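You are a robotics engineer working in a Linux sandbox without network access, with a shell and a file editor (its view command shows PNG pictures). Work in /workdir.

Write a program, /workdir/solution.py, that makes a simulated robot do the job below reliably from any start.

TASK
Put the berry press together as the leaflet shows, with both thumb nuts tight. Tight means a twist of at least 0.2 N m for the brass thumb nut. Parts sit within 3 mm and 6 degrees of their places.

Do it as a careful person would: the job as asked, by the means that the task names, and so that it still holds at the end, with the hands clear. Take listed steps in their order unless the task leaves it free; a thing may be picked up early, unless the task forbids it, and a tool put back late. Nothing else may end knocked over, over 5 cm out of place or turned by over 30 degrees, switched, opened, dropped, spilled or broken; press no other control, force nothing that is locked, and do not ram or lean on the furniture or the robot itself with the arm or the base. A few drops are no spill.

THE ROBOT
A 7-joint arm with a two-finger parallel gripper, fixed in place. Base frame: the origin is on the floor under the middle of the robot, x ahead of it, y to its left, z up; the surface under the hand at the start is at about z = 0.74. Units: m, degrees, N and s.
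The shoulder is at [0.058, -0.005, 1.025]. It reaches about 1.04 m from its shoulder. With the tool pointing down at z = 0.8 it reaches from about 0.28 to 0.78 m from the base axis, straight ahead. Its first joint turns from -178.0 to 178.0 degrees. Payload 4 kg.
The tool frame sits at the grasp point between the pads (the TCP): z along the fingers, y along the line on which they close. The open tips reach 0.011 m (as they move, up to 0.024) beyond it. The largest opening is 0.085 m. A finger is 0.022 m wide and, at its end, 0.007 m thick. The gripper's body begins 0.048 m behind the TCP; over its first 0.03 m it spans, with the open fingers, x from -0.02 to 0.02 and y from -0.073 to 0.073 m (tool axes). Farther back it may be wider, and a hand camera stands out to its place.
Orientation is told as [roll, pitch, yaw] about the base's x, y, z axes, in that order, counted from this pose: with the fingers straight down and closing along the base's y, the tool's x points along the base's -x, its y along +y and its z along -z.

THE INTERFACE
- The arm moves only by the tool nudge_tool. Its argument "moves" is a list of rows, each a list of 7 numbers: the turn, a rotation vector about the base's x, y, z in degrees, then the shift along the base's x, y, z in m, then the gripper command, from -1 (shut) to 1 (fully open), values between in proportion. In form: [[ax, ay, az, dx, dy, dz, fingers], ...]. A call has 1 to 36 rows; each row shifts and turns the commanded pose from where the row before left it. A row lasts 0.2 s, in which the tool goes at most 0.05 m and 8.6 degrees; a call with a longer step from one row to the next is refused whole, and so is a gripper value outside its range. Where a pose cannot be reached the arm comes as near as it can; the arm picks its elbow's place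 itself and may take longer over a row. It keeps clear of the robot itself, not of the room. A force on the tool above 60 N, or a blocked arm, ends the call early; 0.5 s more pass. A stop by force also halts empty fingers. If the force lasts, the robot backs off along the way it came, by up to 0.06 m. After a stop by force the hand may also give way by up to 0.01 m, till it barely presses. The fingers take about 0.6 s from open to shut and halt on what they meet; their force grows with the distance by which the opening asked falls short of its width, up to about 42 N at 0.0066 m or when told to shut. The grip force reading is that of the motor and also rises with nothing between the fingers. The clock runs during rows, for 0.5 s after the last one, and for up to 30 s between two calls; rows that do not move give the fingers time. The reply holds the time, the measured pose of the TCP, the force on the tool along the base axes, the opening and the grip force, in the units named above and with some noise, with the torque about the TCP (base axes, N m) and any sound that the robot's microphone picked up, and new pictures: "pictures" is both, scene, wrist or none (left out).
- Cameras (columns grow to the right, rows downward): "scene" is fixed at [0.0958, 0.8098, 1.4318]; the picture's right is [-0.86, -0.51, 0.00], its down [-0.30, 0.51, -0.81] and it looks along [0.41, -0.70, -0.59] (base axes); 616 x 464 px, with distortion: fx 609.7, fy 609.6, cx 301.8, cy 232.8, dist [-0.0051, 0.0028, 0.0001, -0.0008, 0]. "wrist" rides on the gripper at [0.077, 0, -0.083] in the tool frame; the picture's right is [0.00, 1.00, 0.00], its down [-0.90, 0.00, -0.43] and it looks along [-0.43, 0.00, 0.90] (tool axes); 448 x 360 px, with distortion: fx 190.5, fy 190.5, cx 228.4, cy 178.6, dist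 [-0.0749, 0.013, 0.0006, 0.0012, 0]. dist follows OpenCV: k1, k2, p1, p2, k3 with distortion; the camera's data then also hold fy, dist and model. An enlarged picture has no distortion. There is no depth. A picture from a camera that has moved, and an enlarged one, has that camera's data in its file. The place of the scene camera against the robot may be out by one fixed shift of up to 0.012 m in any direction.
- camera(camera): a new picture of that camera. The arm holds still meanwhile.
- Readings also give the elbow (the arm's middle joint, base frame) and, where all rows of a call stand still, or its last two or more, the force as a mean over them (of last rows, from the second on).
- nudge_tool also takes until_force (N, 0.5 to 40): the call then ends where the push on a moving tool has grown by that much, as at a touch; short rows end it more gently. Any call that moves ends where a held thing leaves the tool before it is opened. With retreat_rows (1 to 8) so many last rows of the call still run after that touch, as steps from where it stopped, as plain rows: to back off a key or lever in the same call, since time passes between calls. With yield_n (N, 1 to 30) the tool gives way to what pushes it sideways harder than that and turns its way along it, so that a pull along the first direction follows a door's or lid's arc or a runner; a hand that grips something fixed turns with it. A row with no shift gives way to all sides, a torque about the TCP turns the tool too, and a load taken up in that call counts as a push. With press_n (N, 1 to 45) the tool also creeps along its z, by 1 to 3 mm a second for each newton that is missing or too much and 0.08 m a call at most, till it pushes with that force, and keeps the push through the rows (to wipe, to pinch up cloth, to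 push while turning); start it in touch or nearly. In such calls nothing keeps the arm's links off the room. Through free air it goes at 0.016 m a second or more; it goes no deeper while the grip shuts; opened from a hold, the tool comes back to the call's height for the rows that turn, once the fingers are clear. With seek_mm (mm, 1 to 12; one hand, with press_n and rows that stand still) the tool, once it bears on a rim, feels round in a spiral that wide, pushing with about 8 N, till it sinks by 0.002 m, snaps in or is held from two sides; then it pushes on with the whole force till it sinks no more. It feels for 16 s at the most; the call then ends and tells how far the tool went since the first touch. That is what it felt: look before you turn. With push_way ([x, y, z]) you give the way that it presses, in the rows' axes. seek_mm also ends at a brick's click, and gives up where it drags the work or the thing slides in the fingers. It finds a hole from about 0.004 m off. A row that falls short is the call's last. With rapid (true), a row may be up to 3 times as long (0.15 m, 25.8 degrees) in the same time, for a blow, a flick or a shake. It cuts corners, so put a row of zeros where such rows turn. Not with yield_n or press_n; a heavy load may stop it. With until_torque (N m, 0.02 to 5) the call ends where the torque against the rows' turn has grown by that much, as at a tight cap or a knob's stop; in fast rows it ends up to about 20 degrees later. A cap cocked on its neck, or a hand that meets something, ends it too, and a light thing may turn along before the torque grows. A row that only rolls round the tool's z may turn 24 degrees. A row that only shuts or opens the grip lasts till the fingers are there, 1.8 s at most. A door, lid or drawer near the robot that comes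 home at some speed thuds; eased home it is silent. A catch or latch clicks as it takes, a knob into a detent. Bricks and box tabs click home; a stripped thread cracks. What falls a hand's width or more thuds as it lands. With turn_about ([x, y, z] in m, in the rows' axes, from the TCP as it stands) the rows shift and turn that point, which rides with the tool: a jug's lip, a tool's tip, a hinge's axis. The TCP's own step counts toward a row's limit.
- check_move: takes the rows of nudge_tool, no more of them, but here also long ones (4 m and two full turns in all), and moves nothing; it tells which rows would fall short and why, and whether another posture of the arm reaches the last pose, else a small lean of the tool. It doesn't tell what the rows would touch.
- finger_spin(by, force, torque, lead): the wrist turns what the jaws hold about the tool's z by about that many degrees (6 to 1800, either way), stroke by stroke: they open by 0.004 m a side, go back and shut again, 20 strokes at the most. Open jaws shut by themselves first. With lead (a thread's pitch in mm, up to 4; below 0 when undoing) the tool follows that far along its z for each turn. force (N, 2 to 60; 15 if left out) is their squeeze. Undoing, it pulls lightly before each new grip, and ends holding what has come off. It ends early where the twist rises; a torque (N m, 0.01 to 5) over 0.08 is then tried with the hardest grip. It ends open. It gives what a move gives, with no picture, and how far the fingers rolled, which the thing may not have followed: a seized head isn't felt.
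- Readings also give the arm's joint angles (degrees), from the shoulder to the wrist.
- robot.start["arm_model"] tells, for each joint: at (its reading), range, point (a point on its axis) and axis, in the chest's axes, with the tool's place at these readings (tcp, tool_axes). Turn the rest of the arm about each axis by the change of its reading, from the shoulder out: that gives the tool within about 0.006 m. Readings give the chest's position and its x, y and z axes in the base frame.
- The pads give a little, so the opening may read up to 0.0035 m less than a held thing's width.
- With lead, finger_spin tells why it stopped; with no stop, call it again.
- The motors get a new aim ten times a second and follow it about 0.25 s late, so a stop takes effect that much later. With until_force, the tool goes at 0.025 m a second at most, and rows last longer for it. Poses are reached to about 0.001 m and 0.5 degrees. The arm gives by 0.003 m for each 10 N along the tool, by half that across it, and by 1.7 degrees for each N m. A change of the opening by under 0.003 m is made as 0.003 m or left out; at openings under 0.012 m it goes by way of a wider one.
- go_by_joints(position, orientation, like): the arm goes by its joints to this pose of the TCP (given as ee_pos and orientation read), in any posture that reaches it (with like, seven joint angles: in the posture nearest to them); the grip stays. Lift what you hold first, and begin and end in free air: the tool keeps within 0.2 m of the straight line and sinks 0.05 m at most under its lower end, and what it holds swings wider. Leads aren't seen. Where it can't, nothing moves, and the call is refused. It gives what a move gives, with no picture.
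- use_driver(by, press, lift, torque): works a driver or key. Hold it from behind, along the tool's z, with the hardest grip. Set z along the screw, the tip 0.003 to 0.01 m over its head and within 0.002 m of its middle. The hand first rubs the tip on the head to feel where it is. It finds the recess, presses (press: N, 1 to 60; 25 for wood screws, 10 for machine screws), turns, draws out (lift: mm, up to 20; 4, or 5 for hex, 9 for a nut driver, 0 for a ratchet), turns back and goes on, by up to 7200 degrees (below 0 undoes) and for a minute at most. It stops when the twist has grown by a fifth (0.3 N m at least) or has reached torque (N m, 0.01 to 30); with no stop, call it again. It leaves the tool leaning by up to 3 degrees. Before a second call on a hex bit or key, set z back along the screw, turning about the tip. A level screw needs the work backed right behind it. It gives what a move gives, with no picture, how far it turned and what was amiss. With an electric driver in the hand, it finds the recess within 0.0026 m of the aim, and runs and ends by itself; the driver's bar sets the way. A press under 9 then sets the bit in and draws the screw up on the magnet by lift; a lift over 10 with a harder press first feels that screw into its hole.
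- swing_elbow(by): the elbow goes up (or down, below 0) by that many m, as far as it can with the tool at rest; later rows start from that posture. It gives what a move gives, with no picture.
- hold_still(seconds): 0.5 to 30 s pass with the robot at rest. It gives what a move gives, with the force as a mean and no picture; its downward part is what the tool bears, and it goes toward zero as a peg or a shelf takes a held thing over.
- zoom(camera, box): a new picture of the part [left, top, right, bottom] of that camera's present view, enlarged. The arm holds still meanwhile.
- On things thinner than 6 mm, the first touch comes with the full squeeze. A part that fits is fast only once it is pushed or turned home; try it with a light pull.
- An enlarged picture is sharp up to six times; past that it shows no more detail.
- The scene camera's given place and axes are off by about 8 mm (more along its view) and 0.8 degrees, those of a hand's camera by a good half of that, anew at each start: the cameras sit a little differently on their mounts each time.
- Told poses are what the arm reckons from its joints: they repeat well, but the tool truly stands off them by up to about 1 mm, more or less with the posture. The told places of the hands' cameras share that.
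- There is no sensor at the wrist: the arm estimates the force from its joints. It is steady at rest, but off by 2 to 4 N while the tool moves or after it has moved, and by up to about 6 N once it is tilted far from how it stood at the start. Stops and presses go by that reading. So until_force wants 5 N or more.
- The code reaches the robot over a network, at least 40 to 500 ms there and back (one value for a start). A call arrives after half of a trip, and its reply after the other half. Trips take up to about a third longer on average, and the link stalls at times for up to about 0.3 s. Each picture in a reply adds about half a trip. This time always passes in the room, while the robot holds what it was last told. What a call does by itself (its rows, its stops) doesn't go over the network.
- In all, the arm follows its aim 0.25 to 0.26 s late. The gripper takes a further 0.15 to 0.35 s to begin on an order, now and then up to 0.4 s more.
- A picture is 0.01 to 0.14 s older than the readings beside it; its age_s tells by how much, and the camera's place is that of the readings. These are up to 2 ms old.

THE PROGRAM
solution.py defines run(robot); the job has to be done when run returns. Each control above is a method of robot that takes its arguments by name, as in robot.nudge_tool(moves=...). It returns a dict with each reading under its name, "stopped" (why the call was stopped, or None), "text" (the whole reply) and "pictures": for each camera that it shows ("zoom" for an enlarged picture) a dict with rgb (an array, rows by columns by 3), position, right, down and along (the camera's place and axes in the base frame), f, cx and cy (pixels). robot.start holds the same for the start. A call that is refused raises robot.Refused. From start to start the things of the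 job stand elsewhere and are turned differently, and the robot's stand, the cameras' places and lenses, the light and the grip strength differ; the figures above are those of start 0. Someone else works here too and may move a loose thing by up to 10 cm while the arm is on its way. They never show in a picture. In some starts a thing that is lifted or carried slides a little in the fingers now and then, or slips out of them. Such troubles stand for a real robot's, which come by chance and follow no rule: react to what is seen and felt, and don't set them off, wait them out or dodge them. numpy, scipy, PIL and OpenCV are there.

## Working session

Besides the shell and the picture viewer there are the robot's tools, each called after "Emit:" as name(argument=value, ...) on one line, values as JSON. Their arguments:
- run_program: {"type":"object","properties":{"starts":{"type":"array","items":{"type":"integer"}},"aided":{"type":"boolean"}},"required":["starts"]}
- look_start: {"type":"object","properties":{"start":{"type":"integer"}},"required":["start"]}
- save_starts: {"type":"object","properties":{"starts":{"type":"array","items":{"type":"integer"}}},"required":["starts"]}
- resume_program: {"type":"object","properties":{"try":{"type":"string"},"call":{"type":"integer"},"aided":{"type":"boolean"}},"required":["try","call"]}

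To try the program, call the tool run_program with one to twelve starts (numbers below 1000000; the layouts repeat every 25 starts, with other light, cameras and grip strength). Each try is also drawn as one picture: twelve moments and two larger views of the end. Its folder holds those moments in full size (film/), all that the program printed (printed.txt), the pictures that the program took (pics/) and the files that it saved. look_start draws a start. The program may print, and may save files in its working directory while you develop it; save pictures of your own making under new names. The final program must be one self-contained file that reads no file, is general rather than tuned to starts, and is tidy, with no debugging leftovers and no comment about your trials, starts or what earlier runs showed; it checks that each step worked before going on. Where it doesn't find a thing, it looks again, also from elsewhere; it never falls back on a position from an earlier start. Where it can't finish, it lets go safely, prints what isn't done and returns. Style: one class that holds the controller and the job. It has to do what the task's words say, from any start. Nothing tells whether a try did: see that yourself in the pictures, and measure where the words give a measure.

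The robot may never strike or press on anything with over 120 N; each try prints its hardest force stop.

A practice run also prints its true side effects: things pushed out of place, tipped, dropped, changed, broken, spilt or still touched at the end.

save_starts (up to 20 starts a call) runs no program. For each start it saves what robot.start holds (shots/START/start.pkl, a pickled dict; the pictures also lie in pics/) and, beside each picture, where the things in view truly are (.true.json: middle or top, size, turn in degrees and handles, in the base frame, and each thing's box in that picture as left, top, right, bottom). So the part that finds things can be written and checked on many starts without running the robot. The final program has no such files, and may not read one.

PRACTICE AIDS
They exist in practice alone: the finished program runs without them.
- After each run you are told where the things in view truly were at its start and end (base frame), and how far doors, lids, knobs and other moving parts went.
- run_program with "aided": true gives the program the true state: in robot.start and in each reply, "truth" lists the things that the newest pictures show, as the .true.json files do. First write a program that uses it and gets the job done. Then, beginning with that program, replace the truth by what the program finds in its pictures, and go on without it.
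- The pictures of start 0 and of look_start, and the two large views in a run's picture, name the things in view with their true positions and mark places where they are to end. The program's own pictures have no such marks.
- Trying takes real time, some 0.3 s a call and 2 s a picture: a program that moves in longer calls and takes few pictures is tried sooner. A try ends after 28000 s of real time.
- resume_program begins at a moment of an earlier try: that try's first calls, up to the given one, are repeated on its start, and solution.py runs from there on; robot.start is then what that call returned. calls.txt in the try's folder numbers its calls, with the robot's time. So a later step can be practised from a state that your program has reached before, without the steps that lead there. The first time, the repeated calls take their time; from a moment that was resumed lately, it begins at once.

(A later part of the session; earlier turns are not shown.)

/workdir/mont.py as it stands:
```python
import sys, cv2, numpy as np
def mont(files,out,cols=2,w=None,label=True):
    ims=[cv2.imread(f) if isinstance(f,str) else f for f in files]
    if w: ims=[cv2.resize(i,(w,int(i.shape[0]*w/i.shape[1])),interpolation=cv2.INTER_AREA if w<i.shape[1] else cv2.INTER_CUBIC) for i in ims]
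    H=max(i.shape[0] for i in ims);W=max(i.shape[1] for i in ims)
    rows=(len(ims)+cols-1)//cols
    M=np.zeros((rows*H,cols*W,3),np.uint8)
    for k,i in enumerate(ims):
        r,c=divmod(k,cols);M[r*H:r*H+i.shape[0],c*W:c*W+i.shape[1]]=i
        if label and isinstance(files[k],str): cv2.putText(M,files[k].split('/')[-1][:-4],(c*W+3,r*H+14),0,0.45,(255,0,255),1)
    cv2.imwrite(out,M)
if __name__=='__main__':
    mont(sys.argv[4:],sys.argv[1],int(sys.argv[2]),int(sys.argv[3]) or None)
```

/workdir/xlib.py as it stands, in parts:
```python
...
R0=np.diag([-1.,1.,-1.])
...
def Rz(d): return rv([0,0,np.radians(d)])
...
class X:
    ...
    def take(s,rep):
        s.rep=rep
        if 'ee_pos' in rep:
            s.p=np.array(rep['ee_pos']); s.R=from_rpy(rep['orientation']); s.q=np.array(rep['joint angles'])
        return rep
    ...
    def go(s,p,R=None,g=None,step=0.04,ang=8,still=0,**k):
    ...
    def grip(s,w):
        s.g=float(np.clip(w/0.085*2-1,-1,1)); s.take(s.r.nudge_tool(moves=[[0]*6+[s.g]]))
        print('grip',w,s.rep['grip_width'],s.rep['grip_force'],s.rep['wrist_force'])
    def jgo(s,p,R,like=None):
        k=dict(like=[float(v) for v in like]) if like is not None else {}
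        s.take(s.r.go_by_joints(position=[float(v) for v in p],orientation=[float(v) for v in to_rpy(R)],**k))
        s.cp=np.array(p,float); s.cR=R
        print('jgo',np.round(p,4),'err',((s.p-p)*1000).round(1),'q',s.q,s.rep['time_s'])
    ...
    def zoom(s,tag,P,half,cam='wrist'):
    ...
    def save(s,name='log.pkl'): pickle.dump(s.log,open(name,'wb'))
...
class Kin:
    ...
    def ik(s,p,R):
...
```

View /workdir/v/a.png

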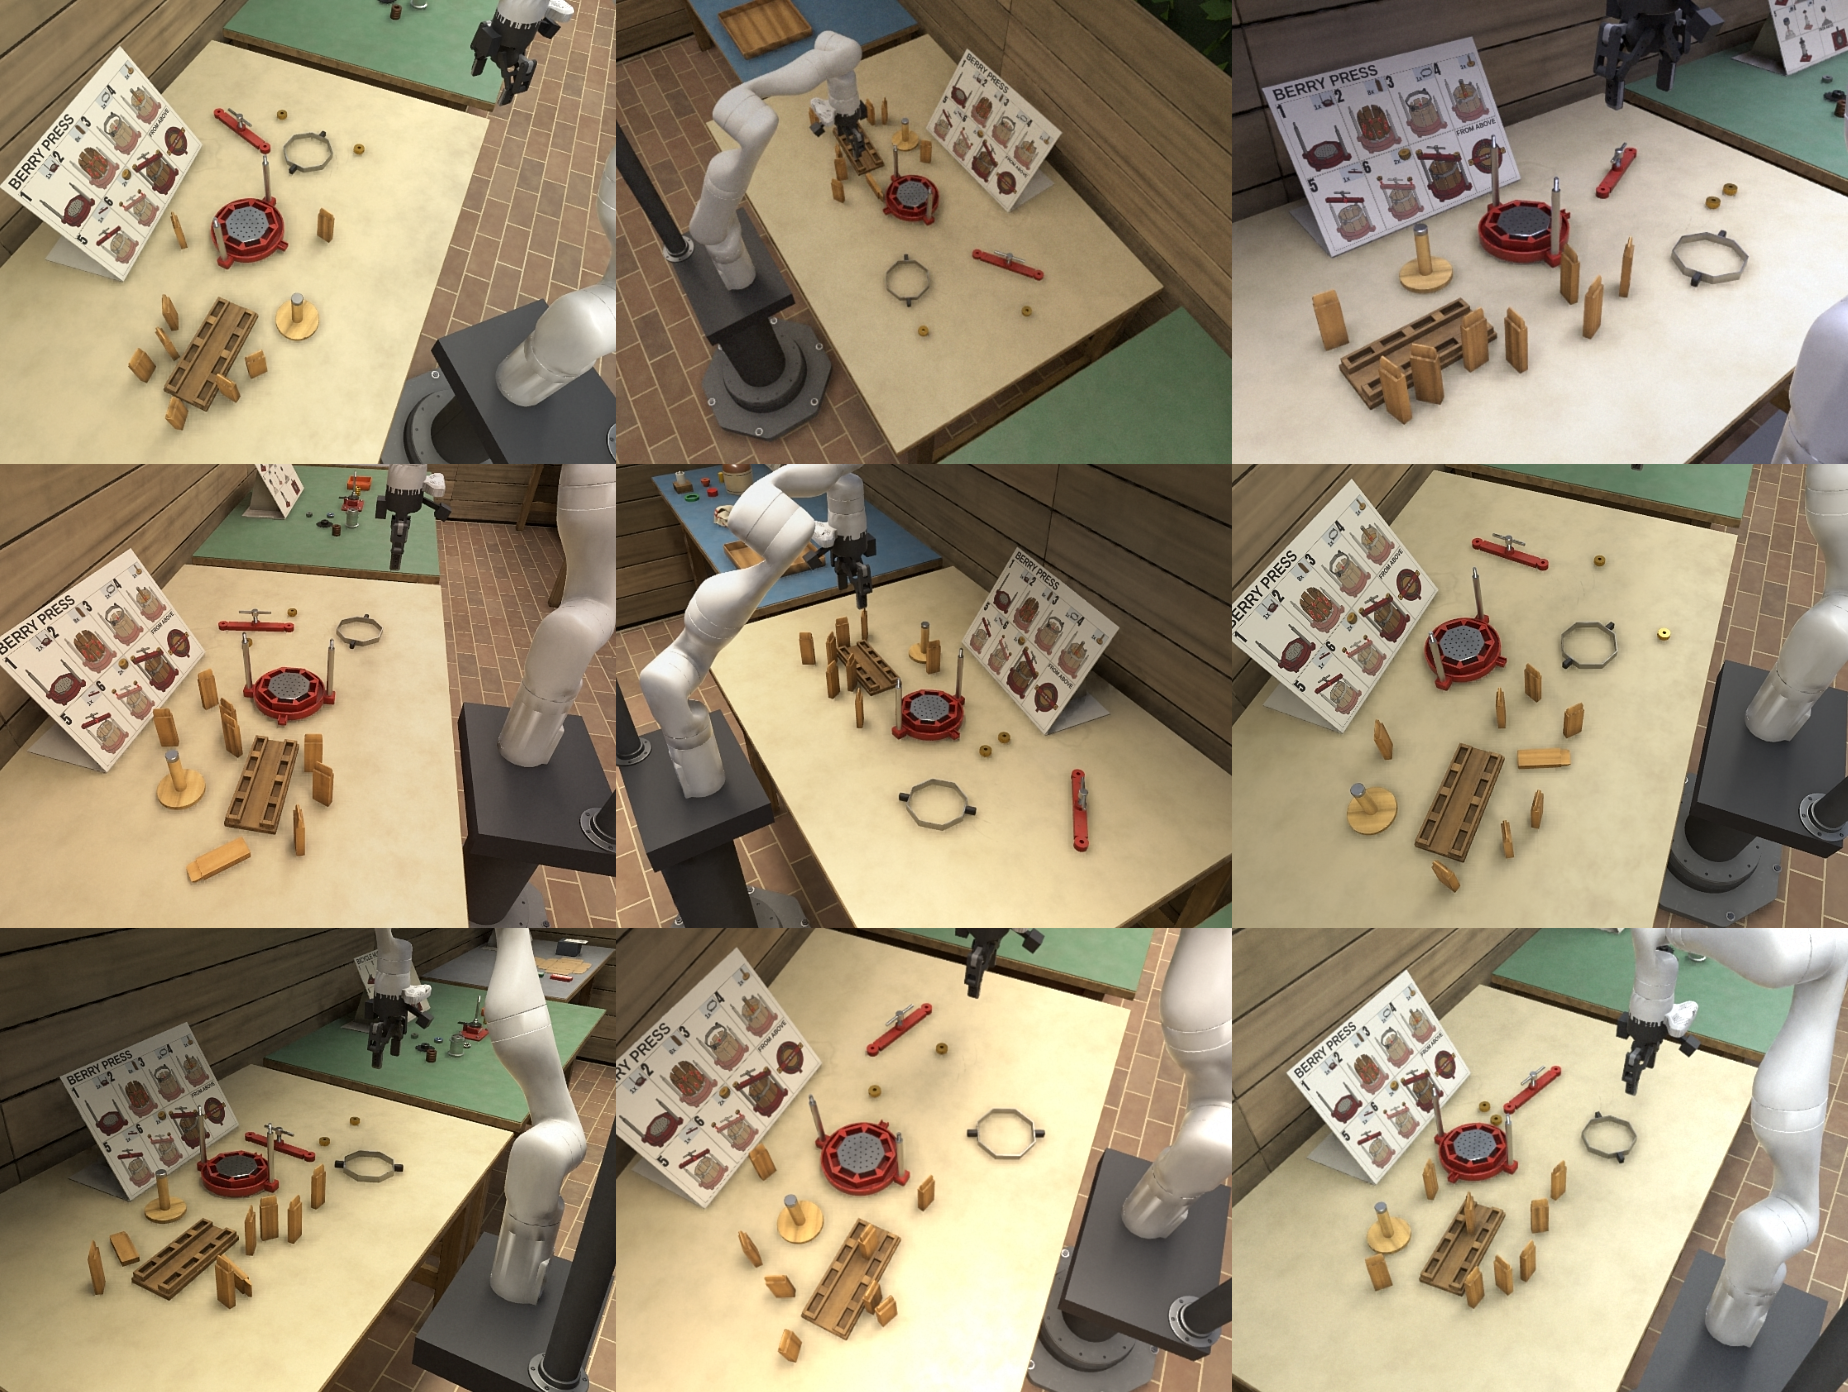

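```bash
cd /workdir && cat e5.py; cat e4.py; cat runs/007_start0/calls.txt | cut -c1-150 | head -50
```

```text
def run(robot):
    st=pickle.load(open('/workdir/shots/0/start.pkl','rb')) if 'arm_model' not in robot.start else robot.start
    print(robot.start.keys())
    if not robot.start.get('pictures'): robot.start['pictures']={}
    for c in ('scene','wrist'): robot.start['pictures'][c]=robot.camera(camera=c)['pictures'][c]
    x=X(robot); K=Kin(st); x.g=0.0
    def jg(p,R):
        q,ok=K.ik(np.array(p),R); assert ok,(p,q); x.jgo(np.array(p),R,q)
    C=np.array([0.6343,0.0915,0.74]); A=-1.5
    def pan(r,a,z): return C+Rz(A+a)@[r,0,z]
    def short(): print({k:v for k,v in x.rep.items() if k not in ('text','pictures','truth','chest position','chest axes','elbow','joint angles')})
    x.go([0.53,-0.115,0.95],Rz(90)@R0); x.zoom('n',[0.53,-0.115,0.75],0.03); x.zoom('n',[0.53,-0.115,0.75],0.03,'scene')
    R=Rz(90)@R0; P=np.array([0.661,-0.137,0.767]); x.go(P+[0,0,0.1],R); x.grip(0.05); x.go(P,step=0.02,still=2); x.grip(0.0); x.go(P+[0,0,0.03],step=0.01,still=3); x.go(P+[0,0,0.22])
    R=Rz(A+180)@R0; x.go(pan(0.092,180,0.24),R); x.go(pan(0.092,180,0.175+0.027),still=2); x.zoom('nut',pan(0.092,180,0.17),0.03); x.zoom('nut',pan(0.092,180,0.17),0.03,'scene')
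    x.go(pan(0.092,180,0.155+0.027),until_force=10); short();x.zoom('nut',pan(0.092,180,0.17),0.03,'scene')
    for i in range(4):
        x.take(robot.finger_spin(by=720,force=15,torque=0.35,lead=1.25)); short(); x.zoom('nut',pan(0.092,180,0.17),0.03,'scene')
    print(x.rep['text'])
    x.cp=x.p.copy(); x.cR=x.R.copy(); x.g=0.0; x.go([*x.cp[:2],1.02])
    x.save()
def run(robot):
    x=X(robot); K=Kin(robot.start)
    def jg(p,R):
        q,ok=K.ik(np.array(p),R); assert ok,(p,q); x.jgo(np.array(p),R,q)
    C=np.array([0.6347,0.0922,0.74]); A=-1.21
    def pan(r,a,z): return C+Rz(A+a)@[r,0,z]
    def pick(P,R,w):
        P=np.array(P); jg([P[0]-(0.03 if P[0]>0.7 else 0),P[1],0.97],R); x.grip(w); x.go(P+[0,0,0.08]); x.go(P,step=0.02,still=2); x.grip(0.0); x.go(P+[0,0,0.03],step=0.01,still=3); x.go(P+[0,0,0.08]); x.go([P[0]-(0.03 if P[0]>0.7 else 0),P[1],1.0])
    pick([0.4847,0.1341,0.826],Rz(126.3)@R0,0.04)
    R=Rz(A+180)@R0; jg(pan(0.053,90,0.26),R); x.go(pan(0.053,90,0.086+0.045),still=2); x.zoom('hover',pan(0.053,90,0.04),0.03)
    x.go(pan(0.053,90,0.086),until_force=14); print(x.rep['text'][:400]); x.take(robot.hold_still(seconds=0.5)); print(x.rep['wrist_force'])
    x.grip(0.026); x.go([*x.cp[:2],1.0]); x.zoom('in',pan(0.053,90,0.06),0.06); x.zoom('in',pan(0.0,90,0.08),0.1,'scene')
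    G=R0@Ry(15)
    Rb=Rz(1.45+180)@G; print(Rb[:,2]); off=-Rb[:,2]*0.022+[0,0,0.006]
    pick(np.array([0.7607,-0.2721,0.74])+off,Rb,0.045)
    R=Rz(A+180)@G; jg(pan(0,0,0.22)+off,R); x.go(pan(0,0,0.175)+off,still=2); x.snap('bar'); x.zoom('bar',pan(0.0,90,0.15),0.1,'scene')
    x.go(pan(0,0,0.135)+off,until_force=14); print(x.rep['text'][:400],x.p-off-C); x.grip(0.045); x.go([*x.cp[:2],1.02]); x.zoom('bar',pan(0.0,90,0.15),0.1,'scene')
    pick([0.4687,0.0174,0.768],Rz(90)@R0,0.05)
    R=Rz(A+180)@R0; jg(pan(0.092,180,0.24),R); x.go(pan(0.092,180,0.175+0.028),still=2); x.zoom('nut',pan(0.092,180,0.17),0.03); x.zoom('nut',pan(0.092,180,0.17),0.03,'scene')
    x.go(pan(0.092,180,0.155+0.028),until_force=10); print(x.rep['text'][:400]);x.zoom('nut',pan(0.092,180,0.17),0.03,'scene')
    for i in range(4):
        x.take(robot.finger_spin(by=720,force=15,torque=0.35,lead=1.25)); print(x.rep['text']); x.zoom('nut',pan(0.092,180,0.17),0.03,'scene')
    x.cp=x.p.copy(); x.cR=x.R.copy(); x.g=0.0; x.go([*x.cp[:2],1.02])
    x.save()
1 11.7 s go_by_joints
2 12.9 s nudge_tool
3 13.9 s nudge_tool
4 15.7 s nudge_tool
5 17.1 s nudge_tool
6 19.2 s nudge_tool
7 20.2 s nudge_tool
8 21.4 s nudge_tool
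9 25.0 s go_by_joints
10 26.8 s nudge_tool
11 26.9 s zoom
12 28.4 s nudge_tool
13 29.5 s hold_still
14 30.7 s nudge_tool
15 32.1 s nudge_tool
16 32.2 s zoom
17 32.4 s zoom
18 35.4 s go_by_joints
19 36.6 s nudge_tool
20 38.0 s nudge_tool
21 39.8 s nudge_tool
22 41.7 s nudge_tool
23 43.7 s nudge_tool
24 44.7 s nudge_tool
25 46.3 s nudge_tool
26 49.1 s go_by_joints
27 50.5 s nudge_tool
28 50.6 s camera
29 50.8 s zoom
30 53.3 s nudge_tool
31 54.5 s nudge_tool
32 55.9 s nudge_tool
33 56.0 s zoom
34 60.8 s go_by_joints
35 62.0 s nudge_tool
36 63.4 s nudge_tool
37 65.2 s nudge_tool
38 66.9 s nudge_tool
39 68.9 s nudge_tool
40 70.0 s nudge_tool
41 71.6 s nudge_tool
42 73.6 s go_by_joints
43 74.8 s nudge_tool
44 74.9 s zoom
45 75.0 s zoom
46 76.5 s nudge_tool
47 76.6 s zoom
48 78.8 s finger_spin
49 78.9 s zoom
50 81.0 s finger_spin
```

```bash
cd /workdir && cat > e7.py <<'E'
def run(robot):
    x=X(robot); K=Kin(robot.start); x.g=0.06
    def jg(p,R):
        q,ok=K.ik(np.array(p),R); assert ok,(p,q); x.jgo(np.array(p),R,q)
    C=np.array([0.6343,0.0918,0.74]); A=-1.5
    def pan(r,a,z): return C+Rz(A+a)@[r,0,z]
    def short(): print({k:v for k,v in x.rep.items() if k not in ('text','pictures','truth','chest position','chest axes','elbow','joint angles')})
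    for P0,a in (([0.4687,0.0174],180),([0.661,-0.137],0)):
        R=Rz(180)@R0; P=np.array([*P0,0.7665]); x.go(P+[0,0,0.24],R); x.grip(0.05); x.go(P+[0,0,0.05]); x.go(P,step=0.02,still=2); x.grip(0.0); x.go(P+[0,0,0.03],step=0.01,still=3); x.go(P+[0,0,0.22])
        R=Rz(A+180)@R0; x.go(pan(0.092,a,0.23),R)
        if x.rep['grip_width']<0.01 or x.rep['stopped']: continue
        x.go(pan(0.092,a,0.175+0.027),still=2); x.zoom('nut',pan(0.092,a,0.17),0.03); x.zoom('nut',pan(0.092,a,0.17),0.03,'scene')
        x.go(pan(0.092,a,0.155+0.027),until_force=10); short();x.zoom('nut',pan(0.092,a,0.17),0.03,'scene')
        for i in range(3):
            x.take(robot.finger_spin(by=720,force=15,torque=0.35,lead=1.25)); short(); print(x.rep['text'][:500]); x.zoom('nut',pan(0.092,a,0.17),0.03,'scene')
        x.cp=x.p.copy(); x.cR=x.R.copy(); x.g=0.0; x.go([*x.cp[:2],0.98])
    x.save()
E
cat xlib.py e7.py > solution.py
```

```text
(no output)
```

Emit:
resume_program(try="007_start0", call=32, aided=true)

```text
start 0: the program crashed; ended at 85 s after 17 calls; force stops 0; side effects: berry nut1 on the floor; berry nut2 is still touched; picture: runs/009_start0/film.png
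truly, at the start (base frame, m): press pan middle [0.634, 0.082, 0.824], turned -2.0 degrees; oak stave middle [0.641, 0.457, 0.79], turned 41.0 degrees; oak stave middle [0.484, 0.133, 0.79], turned 126.0 degrees; oak stave middle [0.714, 0.226, 0.79], turned -4.0 degrees; oak stave middle [0.485, 0.324, 0.79], turned 109.0 degrees; oak stave middle [0.528, 0.488, 0.79], turned -55.0 degrees; oak stave middle [0.44, 0.314, 0.79], turned -25.0 degrees; oak stave middle [0.585, 0.465, 0.79], turned -130.0 degrees; oak stave middle [0.684, -0.042, 0.79], turned 149.0 degrees; steel hoop middle [0.517, -0.218, 0.748], turned -86.0 degrees; wooden plunger middle [0.77, 0.333, 0.791], turned -59.0 degrees; crossbar middle [0.76, -0.273, 0.769], turned 1.0 degrees; brass thumb nut middle [0.468, 0.016, 0.747], turned 0.0 degrees; brass thumb nut middle [0.661, -0.137, 0.747], turned 17.0 degrees; stave stand middle [0.55, 0.329, 0.752], turned -90.0 degrees; press leaflet middle [0.893, 0.022, 0.873], turned -95.0 degrees
truly, at the end (base frame, m): press pan middle [0.634, 0.082, 0.824], turned -2.0 degrees; oak stave middle [0.641, 0.457, 0.79], turned 41.0 degrees; oak stave middle [0.635, 0.144, 0.804], turned 178.0 degrees; oak stave middle [0.714, 0.226, 0.79], turned -4.0 degrees; oak stave middle [0.485, 0.324, 0.79], turned 109.0 degrees; oak stave middle [0.528, 0.488, 0.79], turned -55.0 degrees; oak stave middle [0.44, 0.314, 0.79], turned -25.0 degrees; oak stave middle [0.585, 0.465, 0.79], turned -130.0 degrees; oak stave middle [0.684, -0.042, 0.79], turned 149.0 degrees; steel hoop middle [0.517, -0.218, 0.748], turned -86.0 degrees; wooden plunger middle [0.77, 0.333, 0.791], turned -59.0 degrees; crossbar middle [0.635, 0.092, 0.915], turned -2.0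 degrees; brass thumb nut middle [0.727, 0.089, 0.924], turned 21.0 degrees; press leaflet middle [0.893, 0.022, 0.873], turned -95.0 degrees; stave stand middle [0.55, 0.329, 0.752], turned -90.0 degrees
11.5  -0.2  36.1  -1.6] F [0.6, 0.4, 0.8] w 0.0503 0.1 
go [0.4687 0.0174 0.7665] err mm [ 0.2  0.  -1.1] deg [0.1 0.1 0.3] q [  2.2  38.7   0.  113.5  -0.3  27.9  -1.6] F [1.3, -0.2, 0.5] w 0.0503 0.1 
grip 0.0 0.0272 41.7 [1.5, -0.4, 0.9]
go [0.4687 0.0174 0.7965] err mm [-0.2 -0.5 -0.9] deg [0.1 0.1 0.3] q [  2.2  34.8   0.  112.7  -0.2  32.6  -1.6] F [1.0, 1.1, -0.2] w 0.0272 42.3 
go [0.4687 0.0174 0.9865] err mm [ 0.1 -0.2 -1.9] deg [0.1 0.1 0.3] q [ 2.2 17.2  0.  97.7 -0.1 65.1 -1.8] F [1.2, -1.2, -0.2] w 0.0272 41.7 
go [0.5423 0.0942 0.97  ] err mm [ 0.6 -0.1 -2. ] deg [ 0.2 -0.   0.4] q [ 10.2  28.5  -0.9  83.4   0.3  68.1 -12.2] F [1.2, 0.9, 1.2] w 0.0 31.7 stopped in row 3: the held thing left the tool; the commanded pose is now the measured one
go [ 0.661  -0.137   1.0065] err mm [-0.2 -0.2 -0.1] deg [ 0.3  0.1 -0.2] q [-12.6  46.    1.5  44.3  -1.3  89.9  13.5] F [0.8, 1.1, 0.5] w 0.0 32.9 
grip 0.05 0.0503 0.0 [0.9, 0.3, 0.3]
go [ 0.661  -0.137   0.8165] err mm [0.  0.4 1.2] deg [ 0.1 -0.  -0.2] q [-12.5  53.6   1.2  64.2  -1.2  62.2  13.5] F [0.7, 0.4, 0.1] w 0.0503 0.1 
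go [ 0.661  -0.137   0.7665] err mm [0.3 0.1 1. ] deg [ 0.1 -0.  -0.2] q [-12.5  57.5   1.1  66.   -1.3  56.5  13.6] F [1.0, -0.2, 0.6] w 0.0503 0.1 
grip 0.0 0.0279 41.5 [1.1, -0.6, 0.5]
go [ 0.661  -0.137   0.7965] err mm [0.8 0.1 0.6] deg [ 0.1 -0.  -0.2] q [-12.5  55.2   1.1  65.   -1.2  59.9  13.5] F [1.1, 0.3, 0.2] w 0.0279 41.9 
go [ 0.661  -0.137   0.9865] err mm [ 0.2 -0.1  1.1] deg [ 0.1  0.1 -0.2] q [-12.5  46.1   1.4  47.4  -1.1  86.6  13.3] F [0.8, 0.1, -0.2] w 0.0279 41.5 
go [0.7263 0.0894 0.97  ] err mm [0.9 0.1 0.9] deg [0.  0.1 0.1] q [ 7.9 59.3  2.2 23.3 -1.8 97.6 -8.5] F [0.7, -0.9, -0.5] w 0.0279 41.2 
go [0.7263 0.0894 0.942 ] err mm [ 0.6 -0.1  1.4] deg [ 0.1 -0.   0. ] q [ 8.  58.3  2.  30.4 -1.8 91.3 -8.5] F [0.8, -0.1, 0.0] w 0.0279 41.4 
Traceback (most recent call last):
  File "solution.py", line 92, in run
    x.go(pan(0.092,a,0.175+0.027),still=2); x.zoom('nut',pan(0.092,a,0.17),0.03); x.zoom('nut',pan(0.092,a,0.17),0.03,'scene')
                                            ~~~~~~^^^^^^^^^^^^^^^^^^^^^^^^^^^^^^
  File "solution.py", line 46, in zoom
    c=s.r.start['pictures'][cam]
      ~~~~~~~~~~~~~~~~~~~~~^^^^^
KeyError: 'wrist'
```

```bash
cd /workdir && cat runs/009_start0/calls.txt | tail -22; ls runs/009_start0 runs/009_start0/film
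```

```text
28 50.6 s camera
29 50.8 s zoom
30 53.3 s nudge_tool
31 54.5 s nudge_tool
32 55.9 s nudge_tool
33 57.6 s nudge_tool
34 58.8 s nudge_tool
35 60.4 s nudge_tool
36 62.0 s nudge_tool
37 63.7 s nudge_tool
38 65.7 s nudge_tool
39 68.0 s nudge_tool
40 69.3 s nudge_tool
41 71.3 s nudge_tool
42 73.4 s nudge_tool
43 75.0 s nudge_tool
44 76.6 s nudge_tool
45 78.0 s nudge_tool
46 80.0 s nudge_tool
47 81.8 s nudge_tool
48 83.6 s nudge_tool
49 84.8 s nudge_tool
runs/009_start0:
calls.txt
film
film.png
printed.txt
solution.py

runs/009_start0/film:
00_0s.png
01_12s.png
02_25s.png
03_31s.png
04_37s.png
05_42s.png
06_54s.png
07_60s.png
08_66s.png
09_71s.png
10_82s.png
11_85s.png
```

View /workdir/runs/009_start0/film.png

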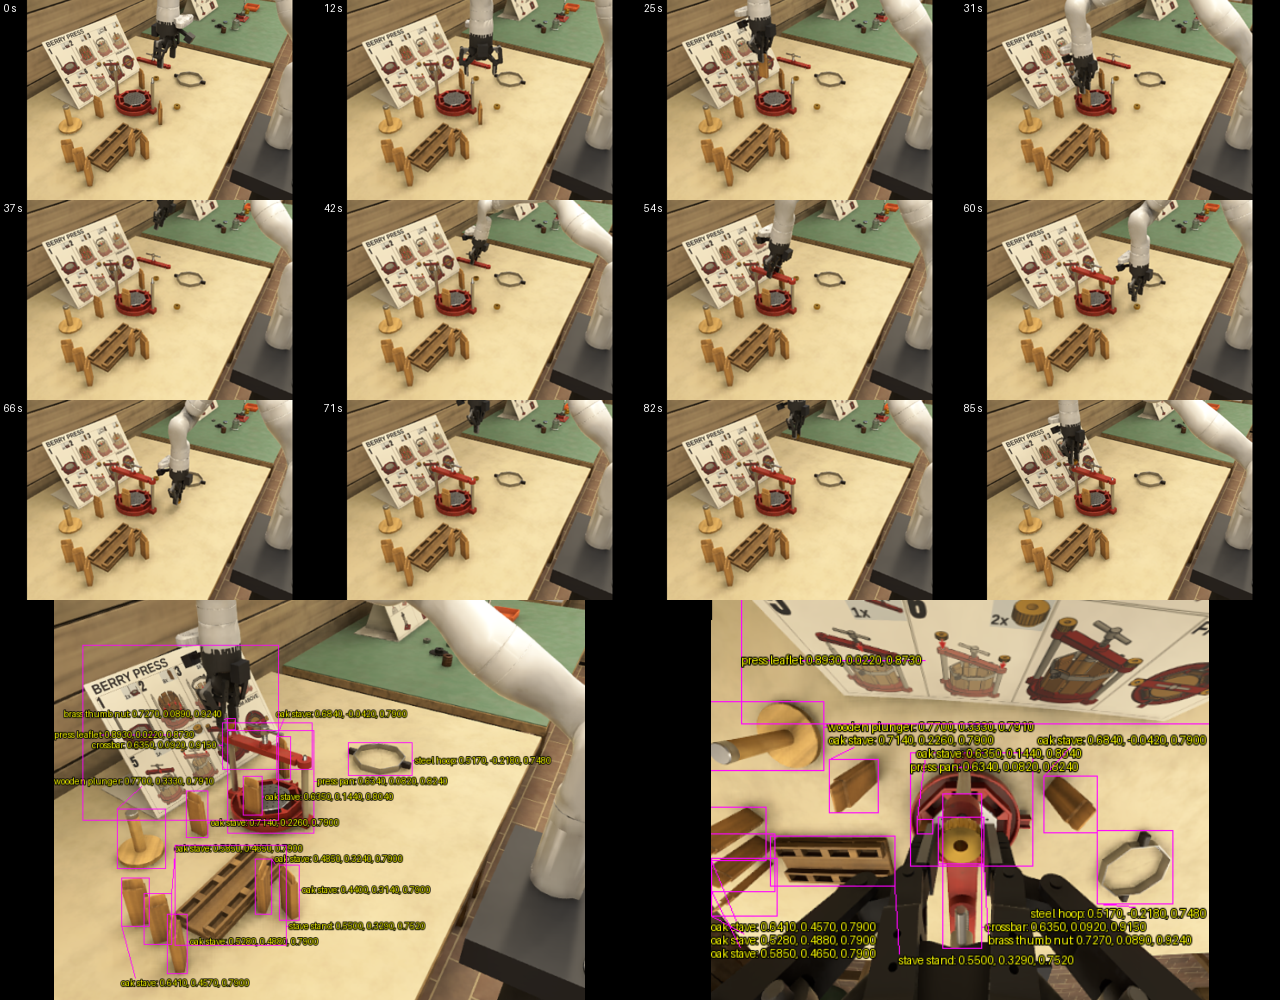

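```bash
cd /workdir && cat > e7.py <<'E'
def run(robot):
    robot.start['pictures']={c:robot.camera(camera=c)['pictures'][c] for c in ('scene','wrist')}
    x=X(robot); K=Kin(robot.start); x.g=-1
    C=np.array([0.6343,0.0918,0.74]); A=-1.5; a=0
    def pan(r,a,z): return C+Rz(A+a)@[r,0,z]
    def short(): print({k:v for k,v in x.rep.items() if k not in ('text','pictures','truth','chest position','chest axes','elbow')})
    x.cp=pan(0.092,a,0.175+0.027); x.cR=Rz(A+180)@R0
    x.zoom('nut',pan(0.092,a,0.17),0.03); x.zoom('nut',pan(0.092,a,0.17),0.03,'scene')
    x.go(pan(0.092,a,0.155+0.027),until_force=10); short();x.zoom('nut',pan(0.092,a,0.17),0.03,'scene'); x.zoom('nut',pan(0.092,a,0.17),0.03)
    for i in range(3):
        x.take(robot.finger_spin(by=720,force=15,torque=0.35,lead=1.25)); short(); print(x.rep['text'][:300],'...',x.rep['text'][-300:]); x.zoom('nut',pan(0.092,a,0.17),0.03,'scene'); x.zoom('nut',pan(0.092,a,0.17),0.03)
    x.cp=x.p.copy(); x.cR=x.R.copy(); x.g=0.0; x.go([x.cp[0]-0.02,x.cp[1],0.98])
    x.save()
E
cat xlib.py e7.py > solution.py
```

```text
(no output)
```

Emit:
resume_program(try="009_start0", call=49, aided=true)

```text
start 0: the program ran to its end; ended at 271 s after 17 calls; force stops 0; side effects: none; picture: runs/010_start0/film.png
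truly, at the start (base frame, m): press pan middle [0.634, 0.082, 0.824], turned -2.0 degrees; oak stave middle [0.641, 0.457, 0.79], turned 41.0 degrees; oak stave middle [0.484, 0.133, 0.79], turned 126.0 degrees; oak stave middle [0.714, 0.226, 0.79], turned -4.0 degrees; oak stave middle [0.485, 0.324, 0.79], turned 109.0 degrees; oak stave middle [0.528, 0.488, 0.79], turned -55.0 degrees; oak stave middle [0.44, 0.314, 0.79], turned -25.0 degrees; oak stave middle [0.585, 0.465, 0.79], turned -130.0 degrees; oak stave middle [0.684, -0.042, 0.79], turned 149.0 degrees; steel hoop middle [0.517, -0.218, 0.748], turned -86.0 degrees; wooden plunger middle [0.77, 0.333, 0.791], turned -59.0 degrees; crossbar middle [0.76, -0.273, 0.769], turned 1.0 degrees; brass thumb nut middle [0.468, 0.016, 0.747], turned 0.0 degrees; brass thumb nut middle [0.661, -0.137, 0.747], turned 17.0 degrees; stave stand middle [0.55, 0.329, 0.752], turned -90.0 degrees; press leaflet middle [0.893, 0.022, 0.873], turned -95.0 degrees
truly, at the end (base frame, m): press pan middle [0.634, 0.082, 0.824], turned -2.0 degrees; oak stave middle [0.641, 0.457, 0.79], turned 41.0 degrees; oak stave middle [0.635, 0.144, 0.804], turned 178.0 degrees; oak stave middle [0.714, 0.226, 0.79], turned -4.0 degrees; oak stave middle [0.485, 0.324, 0.79], turned 109.0 degrees; oak stave middle [0.528, 0.488, 0.79], turned -55.0 degrees; oak stave middle [0.44, 0.314, 0.79], turned -25.0 degrees; oak stave middle [0.585, 0.465, 0.79], turned -130.0 degrees; oak stave middle [0.684, -0.042, 0.79], turned 149.0 degrees; steel hoop middle [0.517, -0.218, 0.748], turned -86.0 degrees; wooden plunger middle [0.77, 0.333, 0.791], turned -59.0 degrees; crossbar middle [0.635, 0.092, 0.915], turned -2.0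 degrees; brass thumb nut middle [0.676, -0.194, 0.754], turned -31.0 degrees; brass thumb nut middle [0.726, 0.089, 0.907], turned 28.0 degrees; press leaflet middle [0.893, 0.022, 0.873], turned -95.0 degrees; stave stand middle [0.55, 0.329, 0.752], turned -90.0 degrees
que: [-0.26, 0.01, 0.02]
grip_width: 0.0415
grip_force: 0.2
joint angles: [8.0, 58.7, 1.4, 30.9, -0.9, 90.8, -9.3]
elbow: [0.417, 0.0451, 1.2429]
chest posi ...  0.46, -0.11]
torque: [-0.26, 0.01, 0.02]
grip_width: 0.0415
grip_force: 0.2
joint angles: [8.0, 58.7, 1.4, 30.9, -0.9, 90.8, -9.3]
elbow: [0.417, 0.0451, 1.2429]
chest position: [0.0001, 0.0001, 1.0248]
chest axes: [[1.0, 0.0, 0.0], [0.0, 1.0, 0.0], [0.0, 0.0, 1.0]]
fingers rolled: 720.0
strokes: 6
{'stopped': None, 'time_s': 208.6, 'ee_pos': [0.7265, 0.0893, 0.933], 'orientation': [0.5, -0.3, 178.4], 'wrist_force': [0.0, 0.2, -0.1], 'mean force': [-0.08, 0.25, -0.07], 'torque': [-0.17, -0.06, -0.09], 'grip_width': 0.0415, 'grip_force': 0.1, 'joint angles': [7.8, 58.8, 0.2, 31.3, 0.2, 90.3, -9.2], 'fingers rolled': 720.0, 'strokes': 6}
time_s: 208.6
ee_pos: [0.7265, 0.0893, 0.933]
orientation: [0.5, -0.3, 178.4]
wrist_force: [0.0, 0.2, -0.1]
mean force: [-0.08, 0.25, -0.07]
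torque: [-0.17, -0.06, -0.09]
grip_width: 0.0415
grip_force: 0.1
joint angles: [7.8, 58.8, 0.2, 31.3, 0.2, 90.3, -9.2]
elbow: [0.4171, 0.0428, 1.2431]
chest po ... .25, -0.07]
torque: [-0.17, -0.06, -0.09]
grip_width: 0.0415
grip_force: 0.1
joint angles: [7.8, 58.8, 0.2, 31.3, 0.2, 90.3, -9.2]
elbow: [0.4171, 0.0428, 1.2431]
chest position: [0.0001, 0.0001, 1.0248]
chest axes: [[1.0, 0.0, 0.0], [0.0, 1.0, 0.0], [0.0, 0.0, 1.0]]
fingers rolled: 720.0
strokes: 6
{'stopped': None, 'time_s': 269.2, 'ee_pos': [0.7263, 0.0893, 0.9305], 'orientation': [0.5, -0.3, 178.2], 'wrist_force': [2.2, 0.4, -0.4], 'mean force': [2.25, 0.37, -0.39], 'torque': [-0.21, 0.18, -0.04], 'grip_width': 0.0415, 'grip_force': 0.0, 'joint angles': [7.7, 58.8, -0.1, 31.7, 0.5, 89.9, -9.5], 'fingers rolled': 720.0, 'strokes': 6}
time_s: 269.2
ee_pos: [0.7263, 0.0893, 0.9305]
orientation: [0.5, -0.3, 178.2]
wrist_force: [2.2, 0.4, -0.4]
mean force: [2.25, 0.37, -0.39]
torque: [-0.21, 0.18, -0.04]
grip_width: 0.0415
grip_force: 0.0
joint angles: [7.7, 58.8, -0.1, 31.7, 0.5, 89.9, -9.5]
elbow: [0.4171, 0.0428, 1.2431]
chest po ... .37, -0.39]
torque: [-0.21, 0.18, -0.04]
grip_width: 0.0415
grip_force: 0.0
joint angles: [7.7, 58.8, -0.1, 31.7, 0.5, 89.9, -9.5]
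elbow: [0.4171, 0.0428, 1.2431]
chest position: [0.0001, 0.0001, 1.0248]
chest axes: [[1.0, 0.0, 0.0], [0.0, 1.0, 0.0], [0.0, 0.0, 1.0]]
fingers rolled: 720.0
strokes: 6
go [0.7063 0.0893 0.98  ] err mm [-0.4  0.6 -0.7] deg [0. 0. 0.] q [ 8.  54.  -0.1 33.   0.5 93.4 -9.8] F [-0.1, 0.1, -0.2] w 0.0415 0.0
```

```bash
cd /workdir && grep -E "^(\{|go)" runs/010_start0/printed.txt | cut -c1-330; cat showlog.py; python3 showlog.py 010_start0 0:10 5 380
```

```text
go [0.7263 0.0894 0.922 ] err mm [-0.6  0.  15.7] deg [-0.1  0.  -0.3] q [ 8.1 58.   2.1 31.9 -1.7 90.  -8.8] F [1.8, -0.8, 1.4] w 0.0272 42.0 stopped in row 1: the force on the tool changed by as much as was asked; the commanded pose now lies on the row's line, as far along as the tool got
{'stopped': "stopped in row 1: the force on the tool changed by as much as was asked; the commanded pose now lies on the row's line, as far along as the tool got", 'time_s': 88.5, 'ee_pos': [0.7257, 0.0894, 0.9377], 'orientation': [0.1, 0.0, 178.2], 'wrist_force': [1.8, -0.8, 1.4], 'torque': [0.06, 0.19, -0.06], 'grip_width': 0.
{'stopped': None, 'time_s': 148.0, 'ee_pos': [0.7258, 0.0893, 0.9355], 'orientation': [0.4, -0.4, 178.0], 'wrist_force': [0.7, 0.4, -0.1], 'mean force': [0.67, 0.46, -0.11], 'torque': [-0.26, 0.01, 0.02], 'grip_width': 0.0415, 'grip_force': 0.2, 'joint angles': [8.0, 58.7, 1.4, 30.9, -0.9, 90.8, -9.3], 'fingers rolled': 720.0, '
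{'stopped': None, 'time_s': 208.6, 'ee_pos': [0.7265, 0.0893, 0.933], 'orientation': [0.5, -0.3, 178.4], 'wrist_force': [0.0, 0.2, -0.1], 'mean force': [-0.08, 0.25, -0.07], 'torque': [-0.17, -0.06, -0.09], 'grip_width': 0.0415, 'grip_force': 0.1, 'joint angles': [7.8, 58.8, 0.2, 31.3, 0.2, 90.3, -9.2], 'fingers rolled': 720.0, 
{'stopped': None, 'time_s': 269.2, 'ee_pos': [0.7263, 0.0893, 0.9305], 'orientation': [0.5, -0.3, 178.2], 'wrist_force': [2.2, 0.4, -0.4], 'mean force': [2.25, 0.37, -0.39], 'torque': [-0.21, 0.18, -0.04], 'grip_width': 0.0415, 'grip_force': 0.0, 'joint angles': [7.7, 58.8, -0.1, 31.7, 0.5, 89.9, -9.5], 'fingers rolled': 720.0, 
go [0.7063 0.0893 0.98  ] err mm [-0.4  0.6 -0.7] deg [0. 0. 0.] q [ 8.  54.  -0.1 33.   0.5 93.4 -9.8] F [-0.1, 0.1, -0.2] w 0.0415 0.0 
import pickle,sys,glob
from mont import mont
L=pickle.load(open(glob.glob(f'runs/{sys.argv[1]}*/log.pkl')[0],'rb'))
a,b=(int(v) for v in sys.argv[2].split(':'))
mont([e['pic']['rgb'][...,::-1] for e in L[a:b]],'v/a.png',int(sys.argv[3]),int(sys.argv[4]))
```

View /workdir/v/a.png

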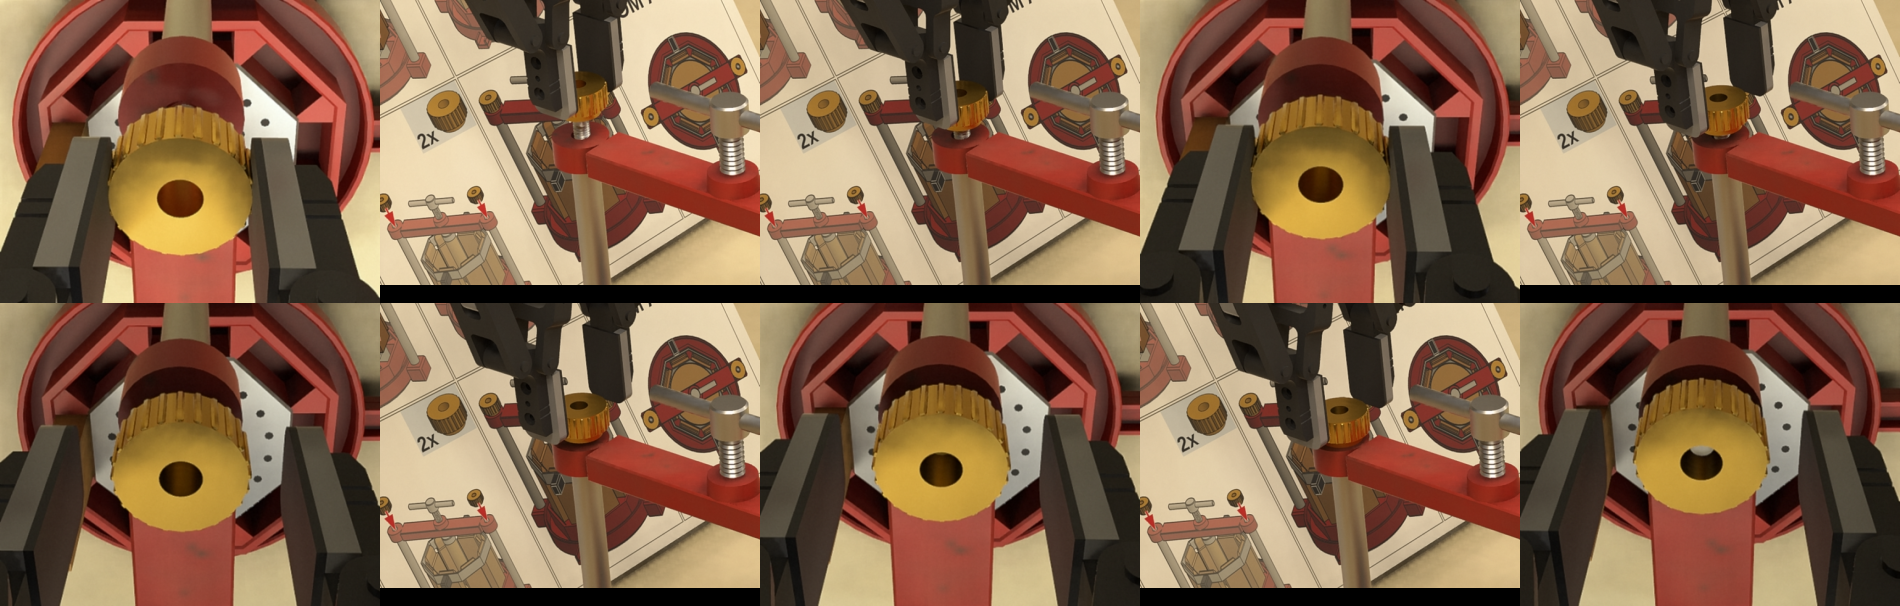

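```bash
cd /workdir && tail -5 runs/010_start0/calls.txt; cat > e7.py <<'E'
def run(robot):
    robot.start['pictures']={c:robot.camera(camera=c)['pictures'][c] for c in ('scene','wrist')}
    x=X(robot); K=Kin(robot.start); x.g=0
    C=np.array([0.6343,0.0918,0.74]); A=-1.5; a=0
    def pan(r,a,z): return C+Rz(A+a)@[r,0,z]
    def short(): print({k:v for k,v in x.rep.items() if k not in ('text','pictures','truth','chest position','chest axes','elbow')})
    for i in range(2):
        x.take(robot.finger_spin(by=720,force=15,torque=0.35,lead=1.25)); short(); print(x.rep['text'][-200:]); x.zoom('nut',pan(0.092,a,0.17),0.03,'scene'); x.zoom('nut',pan(0.092,a,0.17),0.03)
    x.cp=x.p.copy(); x.cR=x.R.copy(); x.grip(0.0); short()
    for i in range(2):
        x.take(robot.nudge_tool(moves=[[0,0,-2,0,0,0,-1]]*6+[[0,0,0,0,0,0,-1]]*3,until_torque=0.5)); short()
    x.take(robot.hold_still(seconds=0.5)); short()
    x.grip(0.042); short()
    x.cp=x.p.copy(); x.cR=x.R.copy(); x.g=0.0; x.go([x.cp[0]-0.02,x.cp[1],0.98])
    x.save()
E
cat xlib.py e7.py > solution.py
```

```text
62 208.9 s zoom
63 269.2 s finger_spin
64 269.3 s zoom
65 269.5 s zoom
66 270.5 s nudge_tool
```

Emit:
resume_program(try="010_start0", call=65, aided=true)

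```text
start 0: the program ran to its end; ended at 302 s after 14 calls; force stops 0; side effects: none; picture: runs/011_start0/film.png
truly, at the start (base frame, m): press pan middle [0.634, 0.082, 0.824], turned -2.0 degrees; oak stave middle [0.641, 0.457, 0.79], turned 41.0 degrees; oak stave middle [0.484, 0.133, 0.79], turned 126.0 degrees; oak stave middle [0.714, 0.226, 0.79], turned -4.0 degrees; oak stave middle [0.485, 0.324, 0.79], turned 109.0 degrees; oak stave middle [0.528, 0.488, 0.79], turned -55.0 degrees; oak stave middle [0.44, 0.314, 0.79], turned -25.0 degrees; oak stave middle [0.585, 0.465, 0.79], turned -130.0 degrees; oak stave middle [0.684, -0.042, 0.79], turned 149.0 degrees; steel hoop middle [0.517, -0.218, 0.748], turned -86.0 degrees; wooden plunger middle [0.77, 0.333, 0.791], turned -59.0 degrees; crossbar middle [0.76, -0.273, 0.769], turned 1.0 degrees; brass thumb nut middle [0.468, 0.016, 0.747], turned 0.0 degrees; brass thumb nut middle [0.661, -0.137, 0.747], turned 17.0 degrees; stave stand middle [0.55, 0.329, 0.752], turned -90.0 degrees; press leaflet middle [0.893, 0.022, 0.873], turned -95.0 degrees
truly, at the end (base frame, m): press pan middle [0.634, 0.082, 0.824], turned -2.0 degrees; oak stave middle [0.641, 0.457, 0.79], turned 41.0 degrees; oak stave middle [0.635, 0.144, 0.804], turned 178.0 degrees; oak stave middle [0.714, 0.226, 0.79], turned -4.0 degrees; oak stave middle [0.485, 0.324, 0.79], turned 109.0 degrees; oak stave middle [0.528, 0.488, 0.79], turned -55.0 degrees; oak stave middle [0.44, 0.314, 0.79], turned -25.0 degrees; oak stave middle [0.585, 0.465, 0.79], turned -130.0 degrees; oak stave middle [0.684, -0.042, 0.79], turned 149.0 degrees; steel hoop middle [0.517, -0.218, 0.748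], turned -86.0 degrees; wooden plunger middle [0.77, 0.333, 0.791], turned -59.0 degrees; crossbar middle [0.635, 0.092, 0.915], turned -2.0 degrees; brass thumb nut middle [0.676, -0.194, 0.754], turned -31.0 degrees; brass thumb nut middle [0.726, 0.089, 0.907], turned 14.0 degrees; press leaflet middle [0.893, 0.022, 0.873], turned -95.0 degrees; stave stand middle [0.55, 0.329, 0.752], turned -90.0 degrees
 [0.0001, 0.0001, 1.0248]
chest axes: [[1.0, 0.0, 0.0], [0.0, 1.0, 0.0], [0.0, 0.0, 1.0]]
fingers rolled: 1.0
strokes: 2
stopped: the twist at the wrist rose to the torque asked for
grip 0.0 0.0272 41.8 [1.0, 0.1, 0.8]
{'stopped': None, 'time_s': 295.6, 'ee_pos': [0.7265, 0.0892, 0.9309], 'orientation': [0.2, -0.3, 165.2], 'wrist_force': [1.0, 0.1, 0.8], 'mean force': [0.96, 0.07, 0.51], 'torque': [-0.18, 0.19, -0.07], 'grip_width': 0.0272, 'grip_force': 41.8, 'joint angles': [8.0, 58.8, 1.8, 31.6, -1.5, 90.0, -21.8], "joints allow a turn about the tool's z of": [160.0, -210.0]}
{'stopped': 'stopped in row 3: the torque grew by the amount asked; the commanded pose is now the measured one', 'time_s': 296.9, 'ee_pos': [0.7264, 0.0892, 0.9309], 'orientation': [0.2, -0.4, 162.4], 'wrist_force': [1.3, 0.5, 0.7], 'torque': [-0.13, 0.26, -0.05], 'grip_width': 0.0275, 'grip_force': 41.7, 'joint angles': [8.0, 58.8, 2.2, 31.6, -1.9, 90.0, -24.5], "joints allow a turn about the tool's z of": [160.0, -210.0], 'stopped in row 3': 'the torque grew by the amount asked; the commanded pose is now the measured one'}
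{'stopped': 'stopped in row 3: the torque grew by the amount asked; the commanded pose is now the measured one', 'time_s': 298.0, 'ee_pos': [0.7264, 0.0892, 0.9308], 'orientation': [0.2, -0.4, 161.3], 'wrist_force': [1.4, -0.1, 1.3], 'torque': [0.04, 0.12, -0.06], 'grip_width': 0.0275, 'grip_force': 41.9, 'joint angles': [8.1, 58.8, 2.3, 31.6, -2.0, 90.0, -25.5], "joints allow a turn about the tool's z of": [160.0, -210.0], 'stopped in row 3': 'the torque grew by the amount asked; the commanded pose is now the measured one'}
{'stopped': None, 'time_s': 299.1, 'ee_pos': [0.7264, 0.0892, 0.9309], 'orientation': [0.2, -0.4, 161.4], 'wrist_force': [1.7, 0.1, 1.5], 'mean force': [1.66, 0.02, 1.4], 'torque': [-0.13, 0.31, -0.03], 'grip_width': 0.0275, 'grip_force': 42.3, 'joint angles': [8.1, 58.8, 2.3, 31.6, -2.0, 90.0, -25.4]}
grip 0.042 0.0425 0.0 [1.7, 0.0, 1.1]
{'stopped': None, 'time_s': 300.3, 'ee_pos': [0.7264, 0.0892, 0.9309], 'orientation': [0.2, -0.4, 161.5], 'wrist_force': [1.7, 0.0, 1.1], 'mean force': [1.67, -0.03, 1.09], 'torque': [-0.02, 0.19, -0.01], 'grip_width': 0.0425, 'grip_force': 0.0, 'joint angles': [8.1, 58.8, 2.3, 31.6, -2.0, 90.0, -25.4], "joints allow a turn about the tool's z of": [160.0, -210.0]}
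go [0.7064 0.0892 0.98  ] err mm [-0.6 -0.1  0.1] deg [0. 0. 0.] q [  8.3  53.9   2.3  33.   -1.9  93.5 -25.6] F [0.7, 0.1, 0.5] w 0.0425 0.2
```

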